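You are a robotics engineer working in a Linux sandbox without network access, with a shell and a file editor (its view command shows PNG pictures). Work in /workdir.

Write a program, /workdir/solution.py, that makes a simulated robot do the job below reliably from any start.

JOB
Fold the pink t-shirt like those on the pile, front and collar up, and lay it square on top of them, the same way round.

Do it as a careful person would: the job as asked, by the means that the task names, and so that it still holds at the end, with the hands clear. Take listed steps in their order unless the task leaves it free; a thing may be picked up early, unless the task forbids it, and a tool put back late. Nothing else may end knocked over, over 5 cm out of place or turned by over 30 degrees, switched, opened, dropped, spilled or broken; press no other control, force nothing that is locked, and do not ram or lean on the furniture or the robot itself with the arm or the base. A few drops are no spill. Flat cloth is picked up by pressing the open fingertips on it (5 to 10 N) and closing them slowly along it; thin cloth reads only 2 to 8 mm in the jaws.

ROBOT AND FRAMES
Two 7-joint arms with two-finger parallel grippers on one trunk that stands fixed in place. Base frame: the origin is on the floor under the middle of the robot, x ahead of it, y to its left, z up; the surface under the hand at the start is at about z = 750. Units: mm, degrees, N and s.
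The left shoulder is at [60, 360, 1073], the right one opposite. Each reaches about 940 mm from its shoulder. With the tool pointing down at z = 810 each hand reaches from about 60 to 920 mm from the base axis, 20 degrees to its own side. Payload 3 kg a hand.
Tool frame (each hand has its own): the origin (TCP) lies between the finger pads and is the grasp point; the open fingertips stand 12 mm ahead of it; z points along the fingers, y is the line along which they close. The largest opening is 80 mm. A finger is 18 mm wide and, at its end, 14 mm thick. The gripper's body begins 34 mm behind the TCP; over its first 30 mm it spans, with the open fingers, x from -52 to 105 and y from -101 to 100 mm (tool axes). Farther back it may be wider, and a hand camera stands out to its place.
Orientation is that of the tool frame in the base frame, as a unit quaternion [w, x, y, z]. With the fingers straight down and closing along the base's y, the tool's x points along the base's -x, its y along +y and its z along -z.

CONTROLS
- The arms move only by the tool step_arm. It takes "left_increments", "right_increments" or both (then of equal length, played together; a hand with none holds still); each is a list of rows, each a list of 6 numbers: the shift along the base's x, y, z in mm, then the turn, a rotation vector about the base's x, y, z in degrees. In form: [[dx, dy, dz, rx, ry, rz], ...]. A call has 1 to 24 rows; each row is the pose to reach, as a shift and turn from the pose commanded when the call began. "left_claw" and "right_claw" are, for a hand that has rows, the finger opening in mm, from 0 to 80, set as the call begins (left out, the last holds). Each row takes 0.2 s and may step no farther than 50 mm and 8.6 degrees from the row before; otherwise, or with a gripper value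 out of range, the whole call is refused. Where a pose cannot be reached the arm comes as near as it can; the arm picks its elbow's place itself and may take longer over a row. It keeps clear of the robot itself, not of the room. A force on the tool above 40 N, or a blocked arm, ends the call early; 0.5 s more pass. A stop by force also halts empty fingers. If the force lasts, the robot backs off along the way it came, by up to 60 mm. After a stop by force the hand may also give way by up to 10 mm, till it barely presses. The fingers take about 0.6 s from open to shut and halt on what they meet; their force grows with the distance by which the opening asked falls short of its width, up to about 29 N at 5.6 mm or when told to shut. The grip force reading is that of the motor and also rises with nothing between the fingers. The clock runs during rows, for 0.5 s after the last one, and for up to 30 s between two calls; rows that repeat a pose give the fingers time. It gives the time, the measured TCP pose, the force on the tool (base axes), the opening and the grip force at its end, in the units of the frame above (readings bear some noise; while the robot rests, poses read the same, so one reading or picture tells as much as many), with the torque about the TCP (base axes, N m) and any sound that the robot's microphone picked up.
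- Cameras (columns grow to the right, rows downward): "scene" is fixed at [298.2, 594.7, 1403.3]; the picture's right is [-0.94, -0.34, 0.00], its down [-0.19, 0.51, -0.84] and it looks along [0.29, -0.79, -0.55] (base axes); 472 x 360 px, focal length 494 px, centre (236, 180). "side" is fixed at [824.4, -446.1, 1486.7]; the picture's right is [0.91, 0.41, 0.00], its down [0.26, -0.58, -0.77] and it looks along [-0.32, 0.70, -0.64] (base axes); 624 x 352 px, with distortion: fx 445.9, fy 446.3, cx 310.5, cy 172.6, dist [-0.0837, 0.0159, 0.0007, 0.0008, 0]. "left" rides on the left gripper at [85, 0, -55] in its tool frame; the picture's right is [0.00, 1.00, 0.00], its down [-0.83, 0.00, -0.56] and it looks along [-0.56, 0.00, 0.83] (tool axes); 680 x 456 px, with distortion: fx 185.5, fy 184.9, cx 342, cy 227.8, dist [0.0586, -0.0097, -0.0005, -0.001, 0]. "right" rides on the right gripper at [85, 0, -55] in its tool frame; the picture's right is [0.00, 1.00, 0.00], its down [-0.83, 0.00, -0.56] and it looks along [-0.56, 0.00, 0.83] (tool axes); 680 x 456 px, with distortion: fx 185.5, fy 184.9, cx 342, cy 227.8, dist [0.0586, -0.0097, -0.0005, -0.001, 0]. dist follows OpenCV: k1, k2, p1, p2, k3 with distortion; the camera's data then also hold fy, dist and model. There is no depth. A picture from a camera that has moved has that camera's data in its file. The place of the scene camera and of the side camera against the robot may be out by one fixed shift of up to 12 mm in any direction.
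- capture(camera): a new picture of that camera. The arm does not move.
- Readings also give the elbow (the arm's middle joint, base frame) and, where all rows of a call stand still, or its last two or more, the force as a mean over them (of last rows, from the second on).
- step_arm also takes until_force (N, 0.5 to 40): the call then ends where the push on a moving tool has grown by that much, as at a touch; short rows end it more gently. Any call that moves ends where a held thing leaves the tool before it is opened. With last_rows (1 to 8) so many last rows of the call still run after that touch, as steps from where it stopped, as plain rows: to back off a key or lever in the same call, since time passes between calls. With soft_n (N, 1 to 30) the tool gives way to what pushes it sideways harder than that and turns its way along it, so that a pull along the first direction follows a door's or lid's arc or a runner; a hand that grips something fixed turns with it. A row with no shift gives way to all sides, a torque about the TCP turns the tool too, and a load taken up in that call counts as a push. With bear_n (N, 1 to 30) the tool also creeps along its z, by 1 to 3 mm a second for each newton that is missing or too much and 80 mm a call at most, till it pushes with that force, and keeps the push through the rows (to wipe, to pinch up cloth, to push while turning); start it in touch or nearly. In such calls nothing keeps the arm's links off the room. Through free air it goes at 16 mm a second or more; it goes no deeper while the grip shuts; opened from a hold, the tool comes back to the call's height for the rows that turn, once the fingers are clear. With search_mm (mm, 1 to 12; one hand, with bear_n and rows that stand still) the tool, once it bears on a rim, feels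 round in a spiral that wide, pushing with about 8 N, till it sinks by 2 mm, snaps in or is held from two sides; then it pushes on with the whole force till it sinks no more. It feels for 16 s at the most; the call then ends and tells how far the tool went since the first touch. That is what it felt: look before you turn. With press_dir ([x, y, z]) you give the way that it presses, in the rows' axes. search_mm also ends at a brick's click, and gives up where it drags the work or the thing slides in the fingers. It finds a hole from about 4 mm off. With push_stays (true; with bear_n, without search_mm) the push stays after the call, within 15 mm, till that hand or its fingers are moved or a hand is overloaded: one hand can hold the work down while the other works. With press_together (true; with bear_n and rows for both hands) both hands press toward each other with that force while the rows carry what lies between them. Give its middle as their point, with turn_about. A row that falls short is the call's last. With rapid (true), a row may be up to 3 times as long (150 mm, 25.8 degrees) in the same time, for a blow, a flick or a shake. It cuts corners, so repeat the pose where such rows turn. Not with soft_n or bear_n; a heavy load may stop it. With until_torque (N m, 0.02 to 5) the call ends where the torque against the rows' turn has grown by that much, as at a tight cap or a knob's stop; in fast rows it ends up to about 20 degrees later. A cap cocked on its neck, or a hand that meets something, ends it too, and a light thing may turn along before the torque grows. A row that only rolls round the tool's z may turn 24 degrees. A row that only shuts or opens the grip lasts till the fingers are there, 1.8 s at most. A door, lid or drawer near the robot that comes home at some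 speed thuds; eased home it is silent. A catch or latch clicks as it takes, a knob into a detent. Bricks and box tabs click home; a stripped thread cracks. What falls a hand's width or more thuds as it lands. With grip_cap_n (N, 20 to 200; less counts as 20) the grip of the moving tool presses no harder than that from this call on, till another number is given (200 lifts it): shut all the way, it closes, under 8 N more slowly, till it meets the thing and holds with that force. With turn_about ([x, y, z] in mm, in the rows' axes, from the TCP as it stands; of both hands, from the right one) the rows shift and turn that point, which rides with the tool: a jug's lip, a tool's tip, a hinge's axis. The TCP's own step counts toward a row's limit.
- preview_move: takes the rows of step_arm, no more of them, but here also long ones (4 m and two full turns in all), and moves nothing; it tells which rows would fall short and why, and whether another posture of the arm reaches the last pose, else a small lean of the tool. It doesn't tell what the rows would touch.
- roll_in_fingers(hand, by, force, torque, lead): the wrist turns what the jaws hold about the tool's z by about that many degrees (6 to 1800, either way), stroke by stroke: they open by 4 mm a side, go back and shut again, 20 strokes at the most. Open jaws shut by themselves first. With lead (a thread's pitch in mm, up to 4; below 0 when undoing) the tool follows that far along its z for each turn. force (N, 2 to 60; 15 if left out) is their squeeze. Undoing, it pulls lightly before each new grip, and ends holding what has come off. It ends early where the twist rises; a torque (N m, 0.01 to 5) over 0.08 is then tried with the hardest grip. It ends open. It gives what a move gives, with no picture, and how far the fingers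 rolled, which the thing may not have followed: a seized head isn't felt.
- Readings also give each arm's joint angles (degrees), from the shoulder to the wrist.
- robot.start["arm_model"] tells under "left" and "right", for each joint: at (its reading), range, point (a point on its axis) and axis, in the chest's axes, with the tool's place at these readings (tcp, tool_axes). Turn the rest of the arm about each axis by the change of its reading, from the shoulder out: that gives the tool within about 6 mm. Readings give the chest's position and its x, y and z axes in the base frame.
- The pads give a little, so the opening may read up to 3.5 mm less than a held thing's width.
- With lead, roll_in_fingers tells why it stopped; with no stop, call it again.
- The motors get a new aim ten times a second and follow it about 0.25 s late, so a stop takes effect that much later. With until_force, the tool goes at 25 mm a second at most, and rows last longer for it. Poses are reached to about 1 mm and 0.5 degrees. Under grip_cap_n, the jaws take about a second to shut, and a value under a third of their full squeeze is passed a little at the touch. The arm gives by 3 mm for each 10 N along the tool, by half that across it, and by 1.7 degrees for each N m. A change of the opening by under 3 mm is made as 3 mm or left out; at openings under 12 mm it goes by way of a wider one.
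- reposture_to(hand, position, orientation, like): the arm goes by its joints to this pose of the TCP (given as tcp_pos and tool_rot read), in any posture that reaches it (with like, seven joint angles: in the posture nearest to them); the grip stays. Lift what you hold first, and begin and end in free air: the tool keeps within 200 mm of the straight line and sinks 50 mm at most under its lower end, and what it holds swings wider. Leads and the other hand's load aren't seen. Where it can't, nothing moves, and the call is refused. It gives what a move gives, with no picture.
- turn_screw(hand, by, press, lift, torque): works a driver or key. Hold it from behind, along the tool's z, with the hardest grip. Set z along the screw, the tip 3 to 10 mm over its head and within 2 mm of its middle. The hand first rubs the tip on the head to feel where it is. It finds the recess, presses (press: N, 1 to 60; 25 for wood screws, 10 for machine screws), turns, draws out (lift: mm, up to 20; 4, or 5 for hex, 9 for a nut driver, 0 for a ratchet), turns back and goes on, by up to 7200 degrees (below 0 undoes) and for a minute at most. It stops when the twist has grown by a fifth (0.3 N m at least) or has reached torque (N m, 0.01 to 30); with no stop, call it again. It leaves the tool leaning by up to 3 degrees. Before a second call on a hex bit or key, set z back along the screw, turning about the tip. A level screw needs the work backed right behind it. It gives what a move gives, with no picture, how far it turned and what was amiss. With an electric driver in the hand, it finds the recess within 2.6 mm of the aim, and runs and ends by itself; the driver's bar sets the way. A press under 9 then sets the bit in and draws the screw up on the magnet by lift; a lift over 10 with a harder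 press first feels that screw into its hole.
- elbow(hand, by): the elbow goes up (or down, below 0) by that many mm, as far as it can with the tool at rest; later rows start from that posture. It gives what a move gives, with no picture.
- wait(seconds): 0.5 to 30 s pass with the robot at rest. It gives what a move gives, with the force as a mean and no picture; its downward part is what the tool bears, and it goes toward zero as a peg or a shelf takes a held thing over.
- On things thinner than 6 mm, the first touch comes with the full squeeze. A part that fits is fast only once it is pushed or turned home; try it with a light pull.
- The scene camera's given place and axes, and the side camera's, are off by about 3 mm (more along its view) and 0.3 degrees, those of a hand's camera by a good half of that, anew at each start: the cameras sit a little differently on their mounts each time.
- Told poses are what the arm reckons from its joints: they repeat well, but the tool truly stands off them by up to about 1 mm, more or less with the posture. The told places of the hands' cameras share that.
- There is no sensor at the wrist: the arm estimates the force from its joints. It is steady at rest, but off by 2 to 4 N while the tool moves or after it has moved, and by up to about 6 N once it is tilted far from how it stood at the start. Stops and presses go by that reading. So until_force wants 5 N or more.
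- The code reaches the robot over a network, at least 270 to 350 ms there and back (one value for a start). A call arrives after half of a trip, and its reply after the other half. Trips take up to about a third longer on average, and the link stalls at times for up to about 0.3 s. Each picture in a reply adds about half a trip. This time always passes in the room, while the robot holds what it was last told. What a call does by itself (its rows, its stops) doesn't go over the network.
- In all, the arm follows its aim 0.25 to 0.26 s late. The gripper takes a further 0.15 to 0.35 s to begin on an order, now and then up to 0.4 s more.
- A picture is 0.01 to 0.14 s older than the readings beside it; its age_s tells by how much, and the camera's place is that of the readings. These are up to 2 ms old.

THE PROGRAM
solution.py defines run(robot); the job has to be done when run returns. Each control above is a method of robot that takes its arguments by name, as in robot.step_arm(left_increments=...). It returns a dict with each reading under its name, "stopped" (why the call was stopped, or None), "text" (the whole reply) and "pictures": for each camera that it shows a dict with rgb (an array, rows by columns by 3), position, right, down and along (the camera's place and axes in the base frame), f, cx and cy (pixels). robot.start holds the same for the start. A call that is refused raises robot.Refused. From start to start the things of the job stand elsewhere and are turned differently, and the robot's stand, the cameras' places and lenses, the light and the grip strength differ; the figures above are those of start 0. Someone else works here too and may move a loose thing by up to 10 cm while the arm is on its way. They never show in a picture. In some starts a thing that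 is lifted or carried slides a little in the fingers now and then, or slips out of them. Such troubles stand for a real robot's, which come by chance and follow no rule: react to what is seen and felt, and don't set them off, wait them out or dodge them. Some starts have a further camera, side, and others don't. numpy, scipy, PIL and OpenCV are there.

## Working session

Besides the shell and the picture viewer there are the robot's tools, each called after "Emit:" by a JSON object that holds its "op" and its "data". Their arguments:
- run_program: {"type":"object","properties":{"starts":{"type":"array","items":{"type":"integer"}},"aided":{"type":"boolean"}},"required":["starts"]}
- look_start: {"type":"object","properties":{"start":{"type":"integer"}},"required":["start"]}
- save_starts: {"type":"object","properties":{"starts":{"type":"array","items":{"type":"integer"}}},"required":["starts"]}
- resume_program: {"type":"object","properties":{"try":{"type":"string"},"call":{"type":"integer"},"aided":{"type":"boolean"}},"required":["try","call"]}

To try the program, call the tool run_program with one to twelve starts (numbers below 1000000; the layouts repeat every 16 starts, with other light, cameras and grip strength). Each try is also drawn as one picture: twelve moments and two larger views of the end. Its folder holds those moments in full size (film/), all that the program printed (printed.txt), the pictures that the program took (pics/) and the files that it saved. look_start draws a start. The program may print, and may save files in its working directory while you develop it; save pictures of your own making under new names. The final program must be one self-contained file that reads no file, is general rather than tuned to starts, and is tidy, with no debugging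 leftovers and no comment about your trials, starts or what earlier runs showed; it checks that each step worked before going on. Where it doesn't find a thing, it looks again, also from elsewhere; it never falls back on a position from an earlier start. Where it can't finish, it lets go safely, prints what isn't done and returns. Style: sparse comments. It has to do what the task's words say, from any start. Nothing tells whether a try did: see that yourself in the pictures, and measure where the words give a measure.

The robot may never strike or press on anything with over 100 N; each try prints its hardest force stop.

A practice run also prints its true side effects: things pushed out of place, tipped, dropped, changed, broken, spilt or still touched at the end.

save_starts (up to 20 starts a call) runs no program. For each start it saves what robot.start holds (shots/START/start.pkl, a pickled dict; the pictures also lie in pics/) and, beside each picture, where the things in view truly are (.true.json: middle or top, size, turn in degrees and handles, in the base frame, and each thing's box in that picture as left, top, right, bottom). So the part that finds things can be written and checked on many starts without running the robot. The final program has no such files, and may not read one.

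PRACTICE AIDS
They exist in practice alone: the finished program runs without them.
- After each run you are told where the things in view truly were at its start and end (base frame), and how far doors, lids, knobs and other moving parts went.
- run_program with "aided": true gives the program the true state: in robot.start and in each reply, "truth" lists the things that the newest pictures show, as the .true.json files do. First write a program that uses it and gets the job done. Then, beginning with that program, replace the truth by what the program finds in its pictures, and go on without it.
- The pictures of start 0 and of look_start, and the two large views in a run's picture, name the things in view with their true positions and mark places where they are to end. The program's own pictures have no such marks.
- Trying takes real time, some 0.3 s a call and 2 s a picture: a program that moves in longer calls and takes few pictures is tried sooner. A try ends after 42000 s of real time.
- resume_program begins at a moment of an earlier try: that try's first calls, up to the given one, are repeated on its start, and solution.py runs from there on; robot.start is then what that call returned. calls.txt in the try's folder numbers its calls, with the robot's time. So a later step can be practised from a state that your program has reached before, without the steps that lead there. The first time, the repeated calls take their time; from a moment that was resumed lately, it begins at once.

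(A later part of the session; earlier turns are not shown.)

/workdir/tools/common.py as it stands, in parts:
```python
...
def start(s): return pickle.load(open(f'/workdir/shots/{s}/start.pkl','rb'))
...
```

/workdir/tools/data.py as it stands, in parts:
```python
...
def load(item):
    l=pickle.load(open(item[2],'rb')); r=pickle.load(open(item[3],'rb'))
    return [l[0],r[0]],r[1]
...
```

```bash
cd /workdir; sed -n '/FLAWS/,$p' runs/031_start264/log.txt | cut -c1-200; for s in 232 248 280 308; do echo == $s; grep -B3 -A2 -i "above 40\|force on" runs/031_start$s/log.txt | cut -c1-250; done; echo == 260; grep -B8 -A6 "fell short" runs/031_start260/log.txt | cut -c1-220
```

```text
  FLAWS ['it is not smooth', 'its collar is not in the middle']
  MISHAP it is not smooth and its collar is not in the middle
#104 press<pinch t=269.8 +2.6 5r 14s l [710,-32,814] f[-1,0,3] g32.4 j3=-27 | r [670,-411,1154] f[0,0,-1] g79.6 j3=10 
#105 press<pinch t=270.8 +1.0 1r 15s l [710,-32,814] f[-1,1,4] g32.4 j3=-27 
#106 pinch<pick_up t=276.6 +5.8 1r 99s l [710,-32,813] f[-1,1,3] g4.8 j3=-27 
#107 pick_up<make_room t=279.9 +3.3 11r 43s l [707,-30,1212] f[1,1,1] g3.2 j3=-33 
#108 put_down<make_room t=284.1 +4.2 12r 52s l [480,234,813] f[1,0,3] g3.2 j3=-32 | r [500,-145,1154] f[0,0,0] g79.6 j3=22 
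#109 look<let_go t=287.0 +2.9 6r 43s l [557,414,1162] f[0,0,0] g46.2 j3=-57 | r [555,55,1154] f[-1,0,0] g79.6 j3=32 
#111 cap right [[530,132,752],[560,152,761],[498,237,783],[491,244,752]] neck [564,223,765] open 0.17 top 839.0
#112 view_from_above<find_pile t=290.8 +3.8 8r 2s l [735,56,1093] f[0,2,-1] g46.2 j3=-38 | r [695,-346,1154] f[-1,0,0] g79.6 j3=17 
  PILE [734.6,33.1] angle 46.9 LxW 210.9 176.3
#114 make_room t=292.8 +2.0 3r 1s l [696,414,1162] f[0,0,1] g46.2 j3=-50 
#115 draw_pile<make_room t=297.4 +4.6 15r 3s r [682,-15,808] f[-1,2,0] g79.6 j3=19 
#116 draw_pile<make_room t=298.8 +1.4 5r 1s r [682,-14,807] f[-1,2,0] g79.6 j3=19 stopped in row 2 (right hand): the force on the tool changed by as much as was asked; the commanded pose now l
#117 draw_pile<make_room t=303.4 +4.6 20r 7s r [822,-159,801] f[-3,3,14] g79.4 j3=-24 
#118 draw_pile<make_room t=304.9 +1.5 2r 2s r [820,-160,878] f[0,3,0] g79.6 j3=2 
#119 view_from_above<find_pile t=305.9 +1.0 11r 1s r [817,-160,881] f[-1,3,0] g79.6 j3=1 
  MISHAP an arm fell short
#120 set_down<recover t=307.6 +1.7 2r 1s l [698,413,1201] f[0,2,0] g46.2 j3=-49 | r [816,-161,910] f[-1,3,0] g45.6 j3=0 
#121 set_down<recover t=309.0 +1.4 3r 1s l [638,452,1273] f[1,0,0] g46.2 j3=-51 
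#122 set_down<recover t=310.4 +1.4 3r 1s r [785,-232,980] f[0,2,1] g45.6 j3=0 
#123 look<recover t=311.7 +1.3 11r 1s l [631,449,1262] f[0,1,1] g46.2 j3=-52 | r [771,-218,989] f[0,2,0] g45.6 j3=10 
  MISHAP an arm fell short
#124 set_down<recover t=313.1 +1.4 2r 1s l [631,448,1302] f[0,1,2] g46.2 j3=-50 | r [770,-218,998] f[1,1,0] g45.6 j3=9 
#125 set_down<recover t=314.4 +1.3 2r 1s l [576,474,1373] f[0,2,1] g46.2 j3=-50 
#126 set_down<recover t=315.5 +1.1 3r 1s r [754,-249,1028] f[0,2,1] g45.6 j3=12 
#127 look<recover t=316.7 +1.2 11r 1s l [574,468,1354] f[0,2,-1] g46.2 j3=-51 | r [749,-243,1029] f[0,2,0] g45.6 j3=10 
  MISHAP an arm fell short
#128 set_down<recover t=318.9 +2.2 2r 1s l [574,468,1386] f[0,2,2] g46.2 j3=-49 | r [748,-243,1038] f[0,2,1] g45.6 j3=9 
#129 set_down<recover t=320.6 +1.7 2r 1s l [567,470,1392] f[1,2,1] g46.2 j3=-43 
#130 set_down<recover t=321.8 +1.2 3r 1s r [735,-265,1059] f[0,2,1] g45.6 j3=16 
#131 look<recover t=323.8 +2.0 10r 1s l [566,464,1369] f[0,3,1] g46.2 j3=-56 | r [730,-258,1060] f[0,2,0] g45.6 j3=14 
  MISHAP an arm fell short
trouble the arms cannot get at the pink t-shirt
== 232
#18 pinch<take_lowest_point t=46.1 +5.9 1r 96s l [485,134,765] f[0,-1,6] g4.1 j3=16 
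  place 31.6 [730,120] -30
#19 stretch_and_lay<open_out t=49.5 +3.4 8r 50s l [526,464,1152] f[-1,0,-1] g3.8 j3=8 | r [330,125,1152] f[1,1,0] g3.5 j3=35 
#20 stretch_and_lay<open_out t=53.7 +4.2 14r 54s l [561,526,1151] f[-4,-6,-1] g4.1 j3=4 | r [293,63,1152] f[3,5,-1] g3.5 j3=32 stopped in row 14 (left hand): the force on the tool changed by as much as was asked; the commanded pose now l
#21 stretch_and_lay<open_out t=56.6 +2.9 10r 41s l [857,340,780] f[-1,-1,0] g3.8 j3=8 | r [603,-100,779] f[1,3,1] g3.5 j3=12 
#22 look<let_go t=60.0 +3.4 9r 32s l [618,375,1162] f[0,0,-2] g45.8 j3=-5 | r [617,14,1163] f[1,0,0] g45.8 j3=13 
--
#26 pinch<lay_by_corners t=69.8 +5.8 1r 92s l [608,230,766] f[-1,2,5] g6.4 j3=3 | r [554,-74,765] f[1,0,6] g4.9 j3=7 
  place 31.6 [730,120] -30
#27 stretch_and_lay<lay_by_corners t=72.3 +2.5 7r 49s l [499,420,1153] f[-3,0,0] g6.1 j3=-3 | r [354,169,1152] f[0,1,0] g4.9 j3=29 
#28 stretch_and_lay<lay_by_corners t=76.0 +3.7 22r 53s l [529,470,1152] f[-4,-5,0] g6.1 j3=-7 | r [326,118,1152] f[3,4,0] g4.6 j3=28 stopped in row 12 (left hand): the force on the tool changed by as much as was asked; the commanded pose now l
#29 stretch_and_lay<lay_by_corners t=79.8 +3.8 10r 62s l [824,286,780] f[-1,-1,0] g6.1 j3=0 | r [633,-44,778] f[2,3,0] g4.6 j3=11 
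#30 look<let_go t=83.0 +3.2 9r 26s l [617,376,1162] f[-1,-1,-3] g46.1 j3=-18 | r [616,15,1161] f[1,0,0] g45.5 j3=10 
--
  TRUNK err 24.3 [652.8,152] 511.8 scale [56.2,127.9]
#53 press<pinch t=140.6 +3.8 8r 9s l [611,323,765] f[-2,-2,1] g41.8 j3=-18 | r [615,-104,762] f[0,1,0] g41.8 j3=14 
#54 press<pinch t=141.6 +1.0 1r 9s l [611,323,764] f[-3,-1,6] g41.8 j3=-18 | r [615,-104,762] f[-2,-1,6] g41.8 j3=14 
#55 pinch<lay_by_corners t=143.0 +1.4 1r 16s l [613,322,765] f[-2,0,1] g18.8 j3=-17 | r [614,-104,762] f[0,1,0] g25.2 j3=15 stopped in row 1 (right hand): the force on the tool passed its limit at 40 N (the readings are from after the
#56 pinch<lay_by_corners t=145.2 +2.2 1r 27s l [613,322,765] f[-2,0,1] g3.2 j3=-17 | r [615,-103,764] f[0,0,0] g2.3 j3=15 
  place 31.6 [730,120] -30
--
#95 pinch<stack t=241.8 +2.6 1r 52s l [574,246,771] f[-2,0,7] g8.4 j3=35 
#96 stack<stack t=244.8 +3.0 9r 62s l [526,323,1009] f[1,0,-3] g8.1 j3=66 
#97 draw_pile<stack t=248.7 +3.9 15r 87s r [835,-171,817] f[0,3,-1] g80.0 j3=-4 
#98 draw_pile<stack t=250.5 +1.8 5r 40s r [835,-170,805] f[3,3,-1] g80.0 j3=-5 stopped in row 5 (right hand): the force on the tool changed by as much as was asked; the commanded pose now l
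#99 draw_pile<stack t=255.2 +4.7 19r 104s r [690,-25,800] f[6,-1,14] g80.0 j3=-34 
#100 draw_pile<stack t=256.6 +1.4 2r 27s r [687,-22,882] f[0,2,-1] g80.0 j3=-34 
--
  PILE [742.4,26.4] angle 47.3 LxW 209.3 174.1
#124 make_room t=304.9 +2.5 3r 1s l [705,406,1161] f[-1,0,-1] g46.1 j3=115 
#125 draw_pile<make_room t=308.8 +3.9 15r 2s r [690,-20,808] f[1,3,-2] g80.0 j3=1 
#126 draw_pile<make_room t=310.1 +1.3 5r 1s r [689,-20,806] f[1,2,-1] g80.0 j3=1 stopped in row 2 (right hand): the force on the tool changed by as much as was asked; the commanded pose now l
#127 draw_pile<make_room t=314.9 +4.8 19r 8s r [832,-166,800] f[-3,8,15] g80.0 j3=20 
#128 draw_pile<make_room t=316.2 +1.3 2r 2s r [832,-170,880] f[1,3,0] g80.0 j3=24 
== 248
#18 pinch<take_lowest_point t=48.0 +5.8 1r 99s l [567,96,766] f[1,-1,5] g5.2 j3=18 
  place 30.0 [740,110] -30
#19 stretch_and_lay<open_out t=51.5 +3.5 8r 52s l [520,431,1152] f[1,0,-1] g5.2 j3=11 | r [355,141,1152] f[-1,-3,0] g5.2 j3=32 
#20 stretch_and_lay<open_out t=54.3 +2.8 19r 36s l [538,464,1152] f[-2,-1,-1] g5.2 j3=9 | r [336,108,1152] f[0,0,-1] g5.2 j3=31 stopped in row 8 (right hand): the force on the tool changed by as much as was asked; the commanded pose now l
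#21 stretch_and_lay<open_out t=58.0 +3.7 10r 52s l [836,272,778] f[0,0,0] g5.2 j3=11 | r [644,-53,779] f[0,-1,-2] g5.2 j3=12 
#22 look<let_go t=62.2 +4.2 9r 31s l [629,362,1162] f[0,0,0] g46.2 j3=-1 | r [626,6,1162] f[1,-2,0] g46.2 j3=12 
--
#34 take_lowest_point<open_out t=95.9 +1.3 2r 19s l [576,195,1052] f[-2,1,1] g59.6 j3=12 | r [653,-215,894] f[0,0,0] g4.1 j3=20 
#36 press<pinch t=99.0 +3.1 8r 34s l [496,199,762] f[0,0,3] g41.8 j3=8 
#37 press<pinch t=100.1 +1.1 1r 18s l [496,199,762] f[-1,1,6] g41.8 j3=8 
#38 pinch<take_lowest_point t=101.9 +1.8 1r 31s l [496,198,762] f[1,0,0] g3.7 j3=8 stopped in row 1 (left hand): the force on the tool passed its limit at 40 N (the readings are from after the 
#39 pinch<take_lowest_point t=103.8 +1.9 1r 37s l [496,196,763] f[0,-1,-1] g3.7 j3=8 
  place 30.0 [740,110] -30
--
#93 pinch<stack t=235.6 +3.8 1r 90s l [648,200,774] f[2,1,8] g8.9 j3=-29 
#94 stack<stack t=239.2 +3.6 13r 77s l [523,319,1009] f[0,1,-1] g8.5 j3=-43 
#95 draw_pile<stack t=243.3 +4.1 15r 91s r [832,-173,816] f[1,-1,-1] g79.5 j3=-5 
#96 draw_pile<stack t=245.1 +1.8 5r 40s r [832,-172,805] f[0,-3,-2] g79.5 j3=-6 stopped in row 4 (right hand): the force on the tool changed by as much as was asked; the commanded pose now l
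#97 draw_pile<stack t=249.8 +4.7 19r 106s r [686,-26,800] f[5,-5,12] g79.9 j3=-42 
#98 draw_pile<stack t=251.2 +1.4 2r 26s r [684,-24,883] f[1,-1,-1] g79.5 j3=-39 
== 280
#17 pinch<take_lowest_point t=48.1 +5.8 1r 82s l [587,102,764] f[2,-1,4] g4.1 j3=19 
  place 26.5 [750,110] -30
#18 stretch_and_lay<open_out t=50.6 +2.5 7r 33s l [531,430,1152] f[0,1,0] g4.1 j3=15 | r [362,142,1153] f[-1,0,-1] g4.1 j3=33 
#19 stretch_and_lay<open_out t=54.2 +3.6 19r 46s l [560,478,1152] f[0,-2,1] g4.1 j3=12 | r [334,92,1153] f[1,3,0] g4.1 j3=31 stopped in row 12 (left hand): the force on the tool changed by as much as was asked; the commanded pose now l
#20 stretch_and_lay<open_out t=58.0 +3.8 10r 48s l [853,293,779] f[0,-2,0] g4.1 j3=12 | r [645,-73,777] f[-1,2,0] g4.1 j3=13 
#21 look<let_go t=61.4 +3.4 9r 26s l [636,368,1163] f[1,0,0] g45.9 j3=0 | r [636,4,1162] f[0,0,0] g46.6 j3=12 
--
#26 pinch<lay_by_corners t=69.9 +2.5 1r 36s l [858,281,765] f[3,0,4] g4.8 j3=-4 | r [543,-36,765] f[-1,1,6] g3.1 j3=10 
  place 26.5 [750,110] -30
#27 stretch_and_lay<lay_by_corners t=72.9 +3.0 9r 51s l [551,469,1153] f[0,-1,0] g4.4 j3=6 | r [342,102,1151] f[1,0,-1] g3.1 j3=28 
#28 stretch_and_lay<lay_by_corners t=75.3 +2.4 12r 35s l [565,491,1152] f[-3,-2,1] g4.4 j3=5 | r [328,78,1151] f[1,3,0] g3.1 j3=27 stopped in row 7 (left hand): the force on the tool changed by as much as was asked; the commanded pose now li
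#29 stretch_and_lay<lay_by_corners t=78.4 +3.1 10r 53s l [861,304,779] f[0,0,0] g4.4 j3=8 | r [638,-85,778] f[1,1,0] g3.1 j3=9 
#30 look<let_go t=81.9 +3.5 9r 39s l [637,366,1162] f[1,1,0] g46.2 j3=-5 | r [637,5,1162] f[0,0,-1] g46.2 j3=9 
--
#76 pinch<stack t=193.6 +3.9 1r 81s l [578,242,772] f[1,0,6] g9.5 j3=6 
#77 stack<stack t=196.2 +2.6 9r 61s l [517,326,1009] f[-1,1,0] g8.8 j3=8 
#78 draw_pile<stack t=200.2 +4.0 15r 83s r [834,-176,815] f[2,0,0] g79.9 j3=-4 
#79 draw_pile<stack t=202.0 +1.8 5r 36s r [834,-176,806] f[2,1,2] g79.9 j3=-5 stopped in row 4 (right hand): the force on the tool changed by as much as was asked; the commanded pose now l
#80 draw_pile<stack t=206.9 +4.9 20r 117s r [682,-24,801] f[5,-5,14] g79.9 j3=-31 
#81 draw_pile<stack t=208.3 +1.4 2r 38s r [678,-21,884] f[2,1,1] g79.9 j3=-33 
--
  PILE [737,29] angle 46.6 LxW 210.7 175.9
#103 make_room t=257.0 +2.1 3r 1s l [698,412,1162] f[2,-1,1] g79.9 j3=2 
#104 draw_pile<make_room t=261.7 +4.7 15r 3s r [684,-17,809] f[2,1,1] g79.6 j3=2 
#105 draw_pile<make_room t=263.0 +1.3 5r 1s r [684,-17,806] f[3,0,2] g79.6 j3=2 stopped in row 2 (right hand): the force on the tool changed by as much as was asked; the commanded pose now l
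#106 draw_pile<make_room t=267.9 +4.9 20r 8s r [830,-171,800] f[-2,6,16] g79.6 j3=21 
#107 draw_pile<make_room t=269.2 +1.3 2r 2s r [830,-174,881] f[3,0,1] g79.6 j3=25 
--
#118 press<pinch t=294.8 +3.4 10r 39s r [569,324,774] f[-2,-4,15] g41.5 j3=3 
#119 press<pinch t=295.9 +1.1 1r 15s r [569,323,774] f[-1,-3,14] g41.5 j3=3 
#120 press<pinch t=297.0 +1.1 1r 19s r [569,323,774] f[-1,-3,13] g41.5 j3=3 
#121 pinch<take_lowest_point t=298.3 +1.3 1r 18s r [569,324,771] f[3,2,3] g20.4 j3=3 stopped in row 1 (right hand): the force on the tool passed its limit at 53 N (the readings are from after the
#122 pinch<take_lowest_point t=299.8 +1.5 1r 20s r [569,324,771] f[1,1,1] g1.7 j3=3 
  place 19.9 [500,360] -75.0
--
#127 pinch<take_lowest_point t=313.5 +1.5 1r 14s l [586,176,763] f[0,-1,3] g4.1 j3=16 
  place 26.5 [750,110] -30
#128 stretch_and_lay<open_out t=316.7 +3.2 7r 40s l [547,458,1152] f[-1,0,-2] g4.1 j3=14 | r [347,111,1152] f[0,1,0] g1.7 j3=14 
#129 stretch_and_lay<open_out t=320.3 +3.6 13r 43s l [576,508,1152] f[-4,-3,-1] g4.1 j3=12 | r [319,60,1152] f[1,4,1] g1.7 j3=13 stopped in row 12 (left hand): the force on the tool changed by as much as was asked; the commanded pose now l
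#130 stretch_and_lay<open_out t=324.0 +3.7 10r 44s l [869,324,778] f[0,0,0] g4.1 j3=12 | r [625,-101,778] f[0,1,0] g1.7 j3=0 
#131 look<let_go t=327.9 +3.9 9r 18s l [636,367,1162] f[0,0,1] g45.9 j3=0 | r [635,5,1162] f[-2,0,0] g45.9 j3=-1 
--
#136 pinch<lay_by_corners t=338.7 +5.9 1r 100s l [621,186,764] f[0,0,3] g4.4 j3=5 | r [634,-81,762] f[-4,2,5] g4.4 j3=2 
  place 26.5 [750,110] -30
#137 stretch_and_lay<lay_by_corners t=341.9 +3.2 7r 62s l [507,394,1153] f[-1,1,-1] g4.4 j3=1 | r [383,178,1152] f[-1,1,0] g4.1 j3=14 
#138 stretch_and_lay<lay_by_corners t=344.6 +2.7 24r 45s l [526,426,1152] f[-1,-1,1] g4.4 j3=0 | r [365,146,1152] f[0,4,0] g4.1 j3=14 stopped in row 8 (left hand): the force on the tool changed by as much as was asked; the commanded pose now li
  place 20.7 [820,160] -20
#139 stretch_and_lay<lay_by_corners t=349.7 +5.1 16r 95s l [866,286,780] f[-2,1,2] g4.4 j3=3 | r [772,34,778] f[0,0,0] g4.1 j3=5 
--
#162 pinch<take_lowest_point t=415.9 +5.9 1r 46s l [531,173,765] f[1,0,2] g4.4 j3=-3 
  place 26.5 [750,110] -30
#163 stretch_and_lay<open_out t=419.0 +3.1 7r 29s l [552,462,1152] f[0,1,1] g4.1 j3=-18 | r [344,107,1152] f[0,-1,0] g2.0 j3=26 
#164 stretch_and_lay<open_out t=422.8 +3.8 12r 34s l [584,518,1153] f[-1,-1,0] g4.1 j3=-22 | r [312,51,1152] f[2,3,0] g2.0 j3=24 stopped in row 12 (left hand): the force on the tool changed by as much as was asked; the commanded pose now l
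#165 stretch_and_lay<open_out t=425.8 +3.0 10r 35s l [876,332,779] f[-1,0,1] g4.1 j3=-9 | r [622,-112,778] f[0,1,1] g2.0 j3=7 
#166 look<let_go t=429.8 +4.0 9r 19s l [637,365,1162] f[0,0,-1] g46.2 j3=-36 | r [637,4,1161] f[-1,1,0] g45.9 j3=6 
--
#170 pinch<lay_by_corners t=439.7 +5.8 1r 61s l [597,158,764] f[1,0,6] g4.4 j3=-15 | r [628,-102,762] f[0,3,4] g3.1 j3=10 
  place 26.5 [750,110] -30
#171 stretch_and_lay<lay_by_corners t=443.0 +3.3 7r 32s l [506,389,1152] f[0,0,0] g4.4 j3=-31 | r [386,181,1152] f[0,0,-1] g3.1 j3=24 
#172 stretch_and_lay<lay_by_corners t=445.7 +2.7 24r 22s l [523,420,1152] f[0,-3,2] g4.4 j3=-34 | r [368,151,1152] f[1,3,0] g3.1 j3=24 stopped in row 8 (right hand): the force on the tool changed by as much as was asked; the commanded pose now l
  place 20.0 [820,160] -20
#173 stretch_and_lay<lay_by_corners t=450.0 +4.3 16r 36s l [862,281,778] f[0,1,-1] g4.4 j3=-20 | r [775,38,778] f[0,1,1] g3.1 j3=11 
--
#178 pinch<lay_by_corners t=463.9 +5.8 1r 141s l [645,389,764] f[0,0,4] g3.4 j3=-20 | r [501,52,764] f[-1,0,5] g5.1 j3=12 
  place 26.5 [750,110] -30
#179 stretch_and_lay<lay_by_corners t=466.9 +3.0 6r 56s l [533,435,1152] f[1,0,1] g3.4 j3=-33 | r [361,135,1152] f[0,1,0] g5.1 j3=25 
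#180 stretch_and_lay<lay_by_corners t=470.6 +3.7 12r 46s l [564,487,1152] f[-1,-2,0] g3.4 j3=-38 | r [331,82,1152] f[0,4,-1] g5.1 j3=23 stopped in row 12 (left hand): the force on the tool changed by as much as was asked; the commanded pose now l
cap
== 308
#16 pinch<take_lowest_point t=48.8 +5.8 1r 91s l [538,147,766] f[0,0,7] g4.9 j3=11 
  place 27.5 [750,240] -30
#17 stretch_and_lay<open_out t=52.3 +3.5 9r 51s l [539,572,1152] f[0,0,0] g4.7 j3=-3 | r [355,258,1153] f[1,-2,0] g4.3 j3=24 
#18 stretch_and_lay<open_out t=56.6 +4.3 16r 57s l [577,636,1151] f[-1,-2,0] g4.5 j3=-5 | r [317,193,1153] f[1,0,0] g4.3 j3=25 stopped in row 15 (right hand): the force on the tool changed by as much as was asked; the commanded pose now 
#19 stretch_and_lay<open_out t=60.3 +3.7 10r 46s l [869,452,779] f[0,-1,-1] g4.5 j3=1 | r [629,27,777] f[1,1,1] g4.3 j3=10 
#20 look<let_go t=64.6 +4.3 9r 33s l [636,496,1162] f[0,-1,0] g46.1 j3=-19 | r [622,119,1161] f[1,-2,0] g45.7 j3=9 
--
#24 pinch<lay_by_corners t=74.5 +5.9 1r 97s l [878,431,766] f[0,1,2] g4.9 j3=-20 | r [590,51,765] f[2,-1,5] g3.4 j3=8 
  place 27.5 [750,240] -30
#25 stretch_and_lay<lay_by_corners t=78.2 +3.7 9r 62s l [552,598,1152] f[0,0,-1] g3.2 j3=-8 | r [343,232,1150] f[0,-3,0] g3.4 j3=23 
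#26 stretch_and_lay<lay_by_corners t=80.3 +2.1 11r 34s l [562,614,1152] f[-1,-1,0] g3.4 j3=-9 | r [333,215,1151] f[2,0,0] g3.4 j3=23 stopped in row 5 (right hand): the force on the tool changed by as much as was asked; the commanded pose now l
#27 stretch_and_lay<lay_by_corners t=83.4 +3.1 10r 52s l [857,427,778] f[0,0,-1] g3.2 j3=0 | r [642,53,778] f[0,-2,1] g3.4 j3=10 
#28 look<let_go t=87.8 +4.4 9r 43s l [636,495,1163] f[0,0,-1] g45.5 j3=-22 | r [621,121,1162] f[1,-1,0] g46.1 j3=9 
--
#75 pinch<stack t=202.8 +6.0 1r 139s l [572,326,775] f[-2,-1,10] g7.7 j3=-6 
#76 stack<stack t=205.4 +2.6 9r 57s l [541,448,1010] f[0,0,0] g7.0 j3=-12 
#77 draw_pile<stack t=209.5 +4.1 15r 79s r [907,-105,817] f[0,2,0] g79.6 j3=12 
#78 draw_pile<stack t=211.1 +1.6 5r 36s r [908,-106,806] f[0,0,-2] g79.6 j3=12 stopped in row 4 (right hand): the force on the tool changed by as much as was asked; the commanded pose now l
#79 draw_pile<stack t=216.8 +5.7 24r 112s r [717,89,800] f[7,-5,15] g79.7 j3=-28 
#80 draw_pile<stack t=217.9 +1.1 1r 19s r [702,102,801] f[3,-2,8] g79.6 j3=-28 
--
  PILE [751.6,155.1] angle 47.7 LxW 211.3 177.1
#103 make_room t=274.2 +2.2 3r 1s l [712,536,1163] f[1,-2,0] g45.7 j3=-24 
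#104 draw_pile<make_room t=278.4 +4.2 16r 2s r [701,106,810] f[0,-1,-1] g79.6 j3=-2 
#105 draw_pile<make_room t=280.1 +1.7 5r 2s r [701,106,804] f[-1,1,-1] g79.6 j3=-3 stopped in row 3 (right hand): the force on the tool changed by as much as was asked; the commanded pose now l
#106 draw_pile<make_room t=285.8 +5.7 24r 9s r [897,-92,800] f[-4,6,14] g79.6 j3=36 
#107 draw_pile<make_room t=286.9 +1.1 1r 2s r [906,-106,800] f[-6,5,10] g79.6 j3=37 
--
  TRUNK err 25.8 [666.4,270.5] 334.9 scale [66.7,104.9]
#133 press<pinch t=349.5 +4.6 8r 13s l [604,465,765] f[0,1,5] g41.9 j3=-15 | r [641,3,762] f[-4,-5,16] g42.3 j3=5 
#134 press<pinch t=350.6 +1.1 1r 25s l [604,465,765] f[-1,1,5] g41.9 j3=-15 | r [641,3,762] f[-3,-4,14] g42.3 j3=6 
#135 pinch<lay_by_corners t=352.0 +1.4 1r 23s l [605,464,765] f[0,1,3] g8.8 j3=-15 | r [641,4,762] f[0,-2,4] g3.8 j3=6 stopped in row 1 (right hand): the force on the tool passed its limit at 40 N (the readings are from after the
#136 pinch<lay_by_corners t=354.0 +2.0 1r 39s l [605,464,765] f[0,1,2] g4.1 j3=-15 | r [640,4,762] f[1,-2,0] g3.8 j3=6 
  place 27.5 [750,240] -30
--
#178 pinch<stack t=453.4 +3.6 1r 60s l [577,333,773] f[0,-1,7] g9.0 j3=-15 
#179 stack<stack t=457.1 +3.7 10r 67s l [542,443,1008] f[0,-1,-1] g8.5 j3=-26 
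#180 draw_pile<stack t=461.2 +4.1 15r 82s r [906,-108,816] f[0,0,0] g79.6 j3=8 
#181 draw_pile<stack t=463.1 +1.9 5r 36s r [906,-108,805] f[-1,-1,-2] g79.6 j3=8 stopped in row 5 (right hand): the force on the tool changed by as much as was asked; the commanded pose now l
#182 draw_pile<stack t=468.8 +5.7 24r 103s r [716,85,800] f[6,-5,13] g79.6 j3=-28 
#183 draw_pile<stack t=469.9 +1.1 1r 19s r [700,100,801] f[1,-4,7] g79.6 j3=-28 
== 260
  sleeve -1 [706.3,507.2] [711.6,508] [561.6,348.2]
#61 press<pinch t=153.3 +3.2 7r 9s l [707,508,765] f[0,-2,3] g38.0 j3=-10 | r [592,-115,1163] f[-1,0,1] g25.7 j3=6 
#62 pinch<fold t=154.7 +1.4 1r 15s l [706,507,765] f[0,-2,4] g2.6 j3=-10 
#63 fold<fold_side t=157.3 +2.6 9r 32s l [562,348,786] f[2,-2,2] g2.6 j3=-9 
#64 look<let_go t=160.6 +3.3 8r 21s l [669,465,1162] f[0,-1,1] g25.7 j3=-22 | r [647,89,1162] f[-2,0,1] g25.7 j3=10 
#66 cap right [[860,189,756],[761,104,786],[585,388,769],[543,345,776]] neck [494,407,752] open 0.52 top 797.0
  SLAB [656.7,274.7] angle 137.9 LxW 416.6 182.7 over 11.6 fill 99.9
#67 press<pinch t=166.0 +5.4 11r 3s l [848,206,873] f[0,0,0] g41.6 j3=57 | r [746,95,868] f[-2,1,0] g41.6 j3=13 
  MISHAP an arm fell short
#68 set_down<recover t=167.8 +1.8 2r 1s l [849,206,914] f[0,0,-1] g45.8 j3=65 | r [746,96,908] f[-2,0,2] g45.8 j3=14 
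#69 set_down<recover t=169.1 +1.3 2r 1s l [836,261,983] f[1,0,1] g45.8 j3=67 
#70 set_down<recover t=170.5 +1.4 3r 1s r [696,10,977] f[-2,1,0] g45.8 j3=17 
#71 look<recover t=172.9 +2.4 7r 1s l [669,466,1162] f[1,0,0] g45.8 j3=73 | r [649,89,1162] f[-1,2,0] g45.8 j3=11 
#73 cap right [[860,189,756],[761,104,786],[585,388,769],[543,345,776]] neck [494,407,752] open 0.52 top 797.0
  SHIRT err 10.5 [708.7,317.6] 319.3 scale [104.4,94.9] crease [90.6,26.1] area 76.0
```

```bash
cd /workdir; ls runs/031_start264 | grep -v pkl; sed -n '112,133p' runs/031_start264/calls.txt | cut -c1-330; grep -h "reposture" runs/031_start*/log.txt | cut -c1-200 | sort | uniq -c | sort -rn | head -30; grep -c . runs/031_start232/log.txt; grep -n "j3=-\?1[0-9][0-9]" runs/031_start*/log.txt | cut -d: -f1 | uniq -c
```

```text
calls.txt
film
film.png
log.txt
pics
printed.txt
solution.py
112 290.8 s step_arm
113 291.1 s capture
114 292.8 s step_arm
115 297.4 s step_arm
116 298.8 s step_arm
117 303.4 s step_arm
118 304.9 s step_arm
119 305.9 s step_arm
120 307.6 s step_arm
121 309.0 s step_arm
122 310.4 s step_arm
123 311.7 s step_arm
124 313.1 s step_arm
125 314.4 s step_arm
126 315.5 s step_arm
127 316.7 s step_arm
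128 318.9 s step_arm
129 320.6 s step_arm
130 321.8 s step_arm
131 323.8 s step_arm
      1 #85 reposture left 1.2 [-32.2,37.5,46.4,111.9,-35.4,2.6,-181.9]
      1 #79 reposture left 1.6 [-59.5,23.1,61.1,138.2,-37.7,-8.2,-178.4]
      1 #75 reposture left 5.0 [0,5.9,-5.6,95.7,-0.7,90.3,-5.5]
      1 #204 reposture left 1.9 [-33.6,39.1,47.9,110.5,-38.6,4.1,-180.1]
      1 #198 reposture left 2.1 [-57.4,22.3,60.6,138.8,-31,-9.2,-183.7]
      1 #197 reposture left 4.2 [-2.8,5.5,-1,96.3,-0.8,90.1,-3.7]
      1 #187 reposture left 4.4 [-4.6,9.4,1.9,91.1,-0.6,91.6,-2.8]
      1 #141 reposture left 1.0 [-20.2,37.3,45.3,111.1,-37.1,3,-178.8]
      1 #135 reposture left 2.0 [-40.4,26.2,55.2,132,-41.4,-6,-175.1]
      1 #118 reposture left 1.2 [-21.1,36.1,45.4,113,-35.7,1.7,-180.6]
      1 #112 reposture left 2.0 [-41.8,25.6,56.6,133.3,-39.1,-6.2,-177]
236
     25 runs/031_start232/log.txt
      8 runs/031_start260/log.txt
```

```bash
cd /workdir; python - <<'E'
import pickle
s=pickle.load(open('shots/0/start.pkl','rb'))
import pprint; pprint.pprint(s['arm_model']['right'],width=200)
E
cat tools/replay.py | head -40
```

```text
{'at': [4.61, 4.04, 1.43, 118.21, -0.12, 57.75, 6.09],
 'axis': [[0.0, 0.0, 1.0], [-0.0803, 0.9968, 0.0], [0.0703, 0.0057, 0.9975], [-0.105, 0.9945, 0.0018], [0.841, 0.0897, -0.5336], [-0.1061, 0.9944, 0.0], [0.0, 0.0, -1.0]],
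 'point': [[60.0, -360.0, 0.0], [60.0, -360.0, 0.0], [82.2, -358.2, 315.2], [164.1, -349.6, 309.4], [530.8, -310.6, 174.3], [530.8, -310.6, 174.3], [618.3, -301.3, 67.3]],
 'range': [[-164.0, 164.0], [-99.0, 99.0], [-164.0, 164.0], [6.0, 174.0], [-164.0, 164.0], [-33.0, 179.0], [-209.0, 119.0]],
 'slides': [False, False, False, False, False, False, False],
 'tcp': [618.3, -301.3, -32.7],
 'tool_axes': [[-1.0, 0.0001, 0.0], [0.0001, 1.0, 0.0], [0.0, 0.0, -1.0]]}
# replay.py RUN start:cap ... : the spreading decision on saved pictures
import sys,pickle,glob,os,numpy as np
sys.path.insert(0,'/workdir/tools')
from dry import Fake
src=''.join(open('/workdir/src/%s.py'%n).read() for n in('core','shirt','job')); exec(src)
def views(run,s,n):
    d='/workdir/runs/%s_start%s/'%(run,s)
    l=pickle.load(open(d+'cap%03d_left.pkl'%(n-1),'rb')); r=pickle.load(open(d+'cap%03d_right.pkl'%n,'rb'))
    return [View(l[0]),View(r[0])], r[1]
JOBS={}
def job(run,s):
    if (run,s) not in JOBS:
        j=Job(Fake(int(s))); j.table=Table(j.views+views(run,s,3)[0]); JOBS[run,s]=j
    return JOBS[run,s]
if __name__=='__main__':
  run=sys.argv[1]
  for a in sys.argv[2:]:
    s,n=a.split(':'); j=job(run,s); j.views,t=views(run,s,int(n)); m=j.cloth(j.views); sh=Shirt(m)
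    print(a,'err %.1f area %d'%(sh.error,area(m)/1e3),'crease',sh.crease.round(),'scale',sh.scale.round(2))
    for name,p in(('hem',HEM),('slv',SLEEVE)):
        for side in(1,-1):
            pt=mirrored(p,side); g=sh.place(pt); tip=tip_near(m,g,g-sh.edge.mean(axis=0)); twin=pt-2*sh.beyond(pt)*direction(sh.crease[0])
            T=np.array(t['own_corners'])[:,:2]; d=np.linalg.norm(T-tip,axis=1)
            print('   ',name,g.round(),'tip',tip.round(),'ang %d'%corner_angle(m,tip),'cov %d %d'%(sample(Shirt.DEPTH,twin+Shirt.ANCHOR,-200),sh.beyond(pt)),'ok' if sh.corner(pt) is not None else '--','true',d.argmin(),int(d.min()),'space %d'%j.table.space(tip))
        c=[sh.corner(mirrored(p,side)) for side in(1,-1)]
        if all(x is not None for x in c): print('    margin',max(pair_margin(*c,850),pair_margin(*c[::-1],850)).round(), np.linalg.norm(c[0]-c[1]).round())
```

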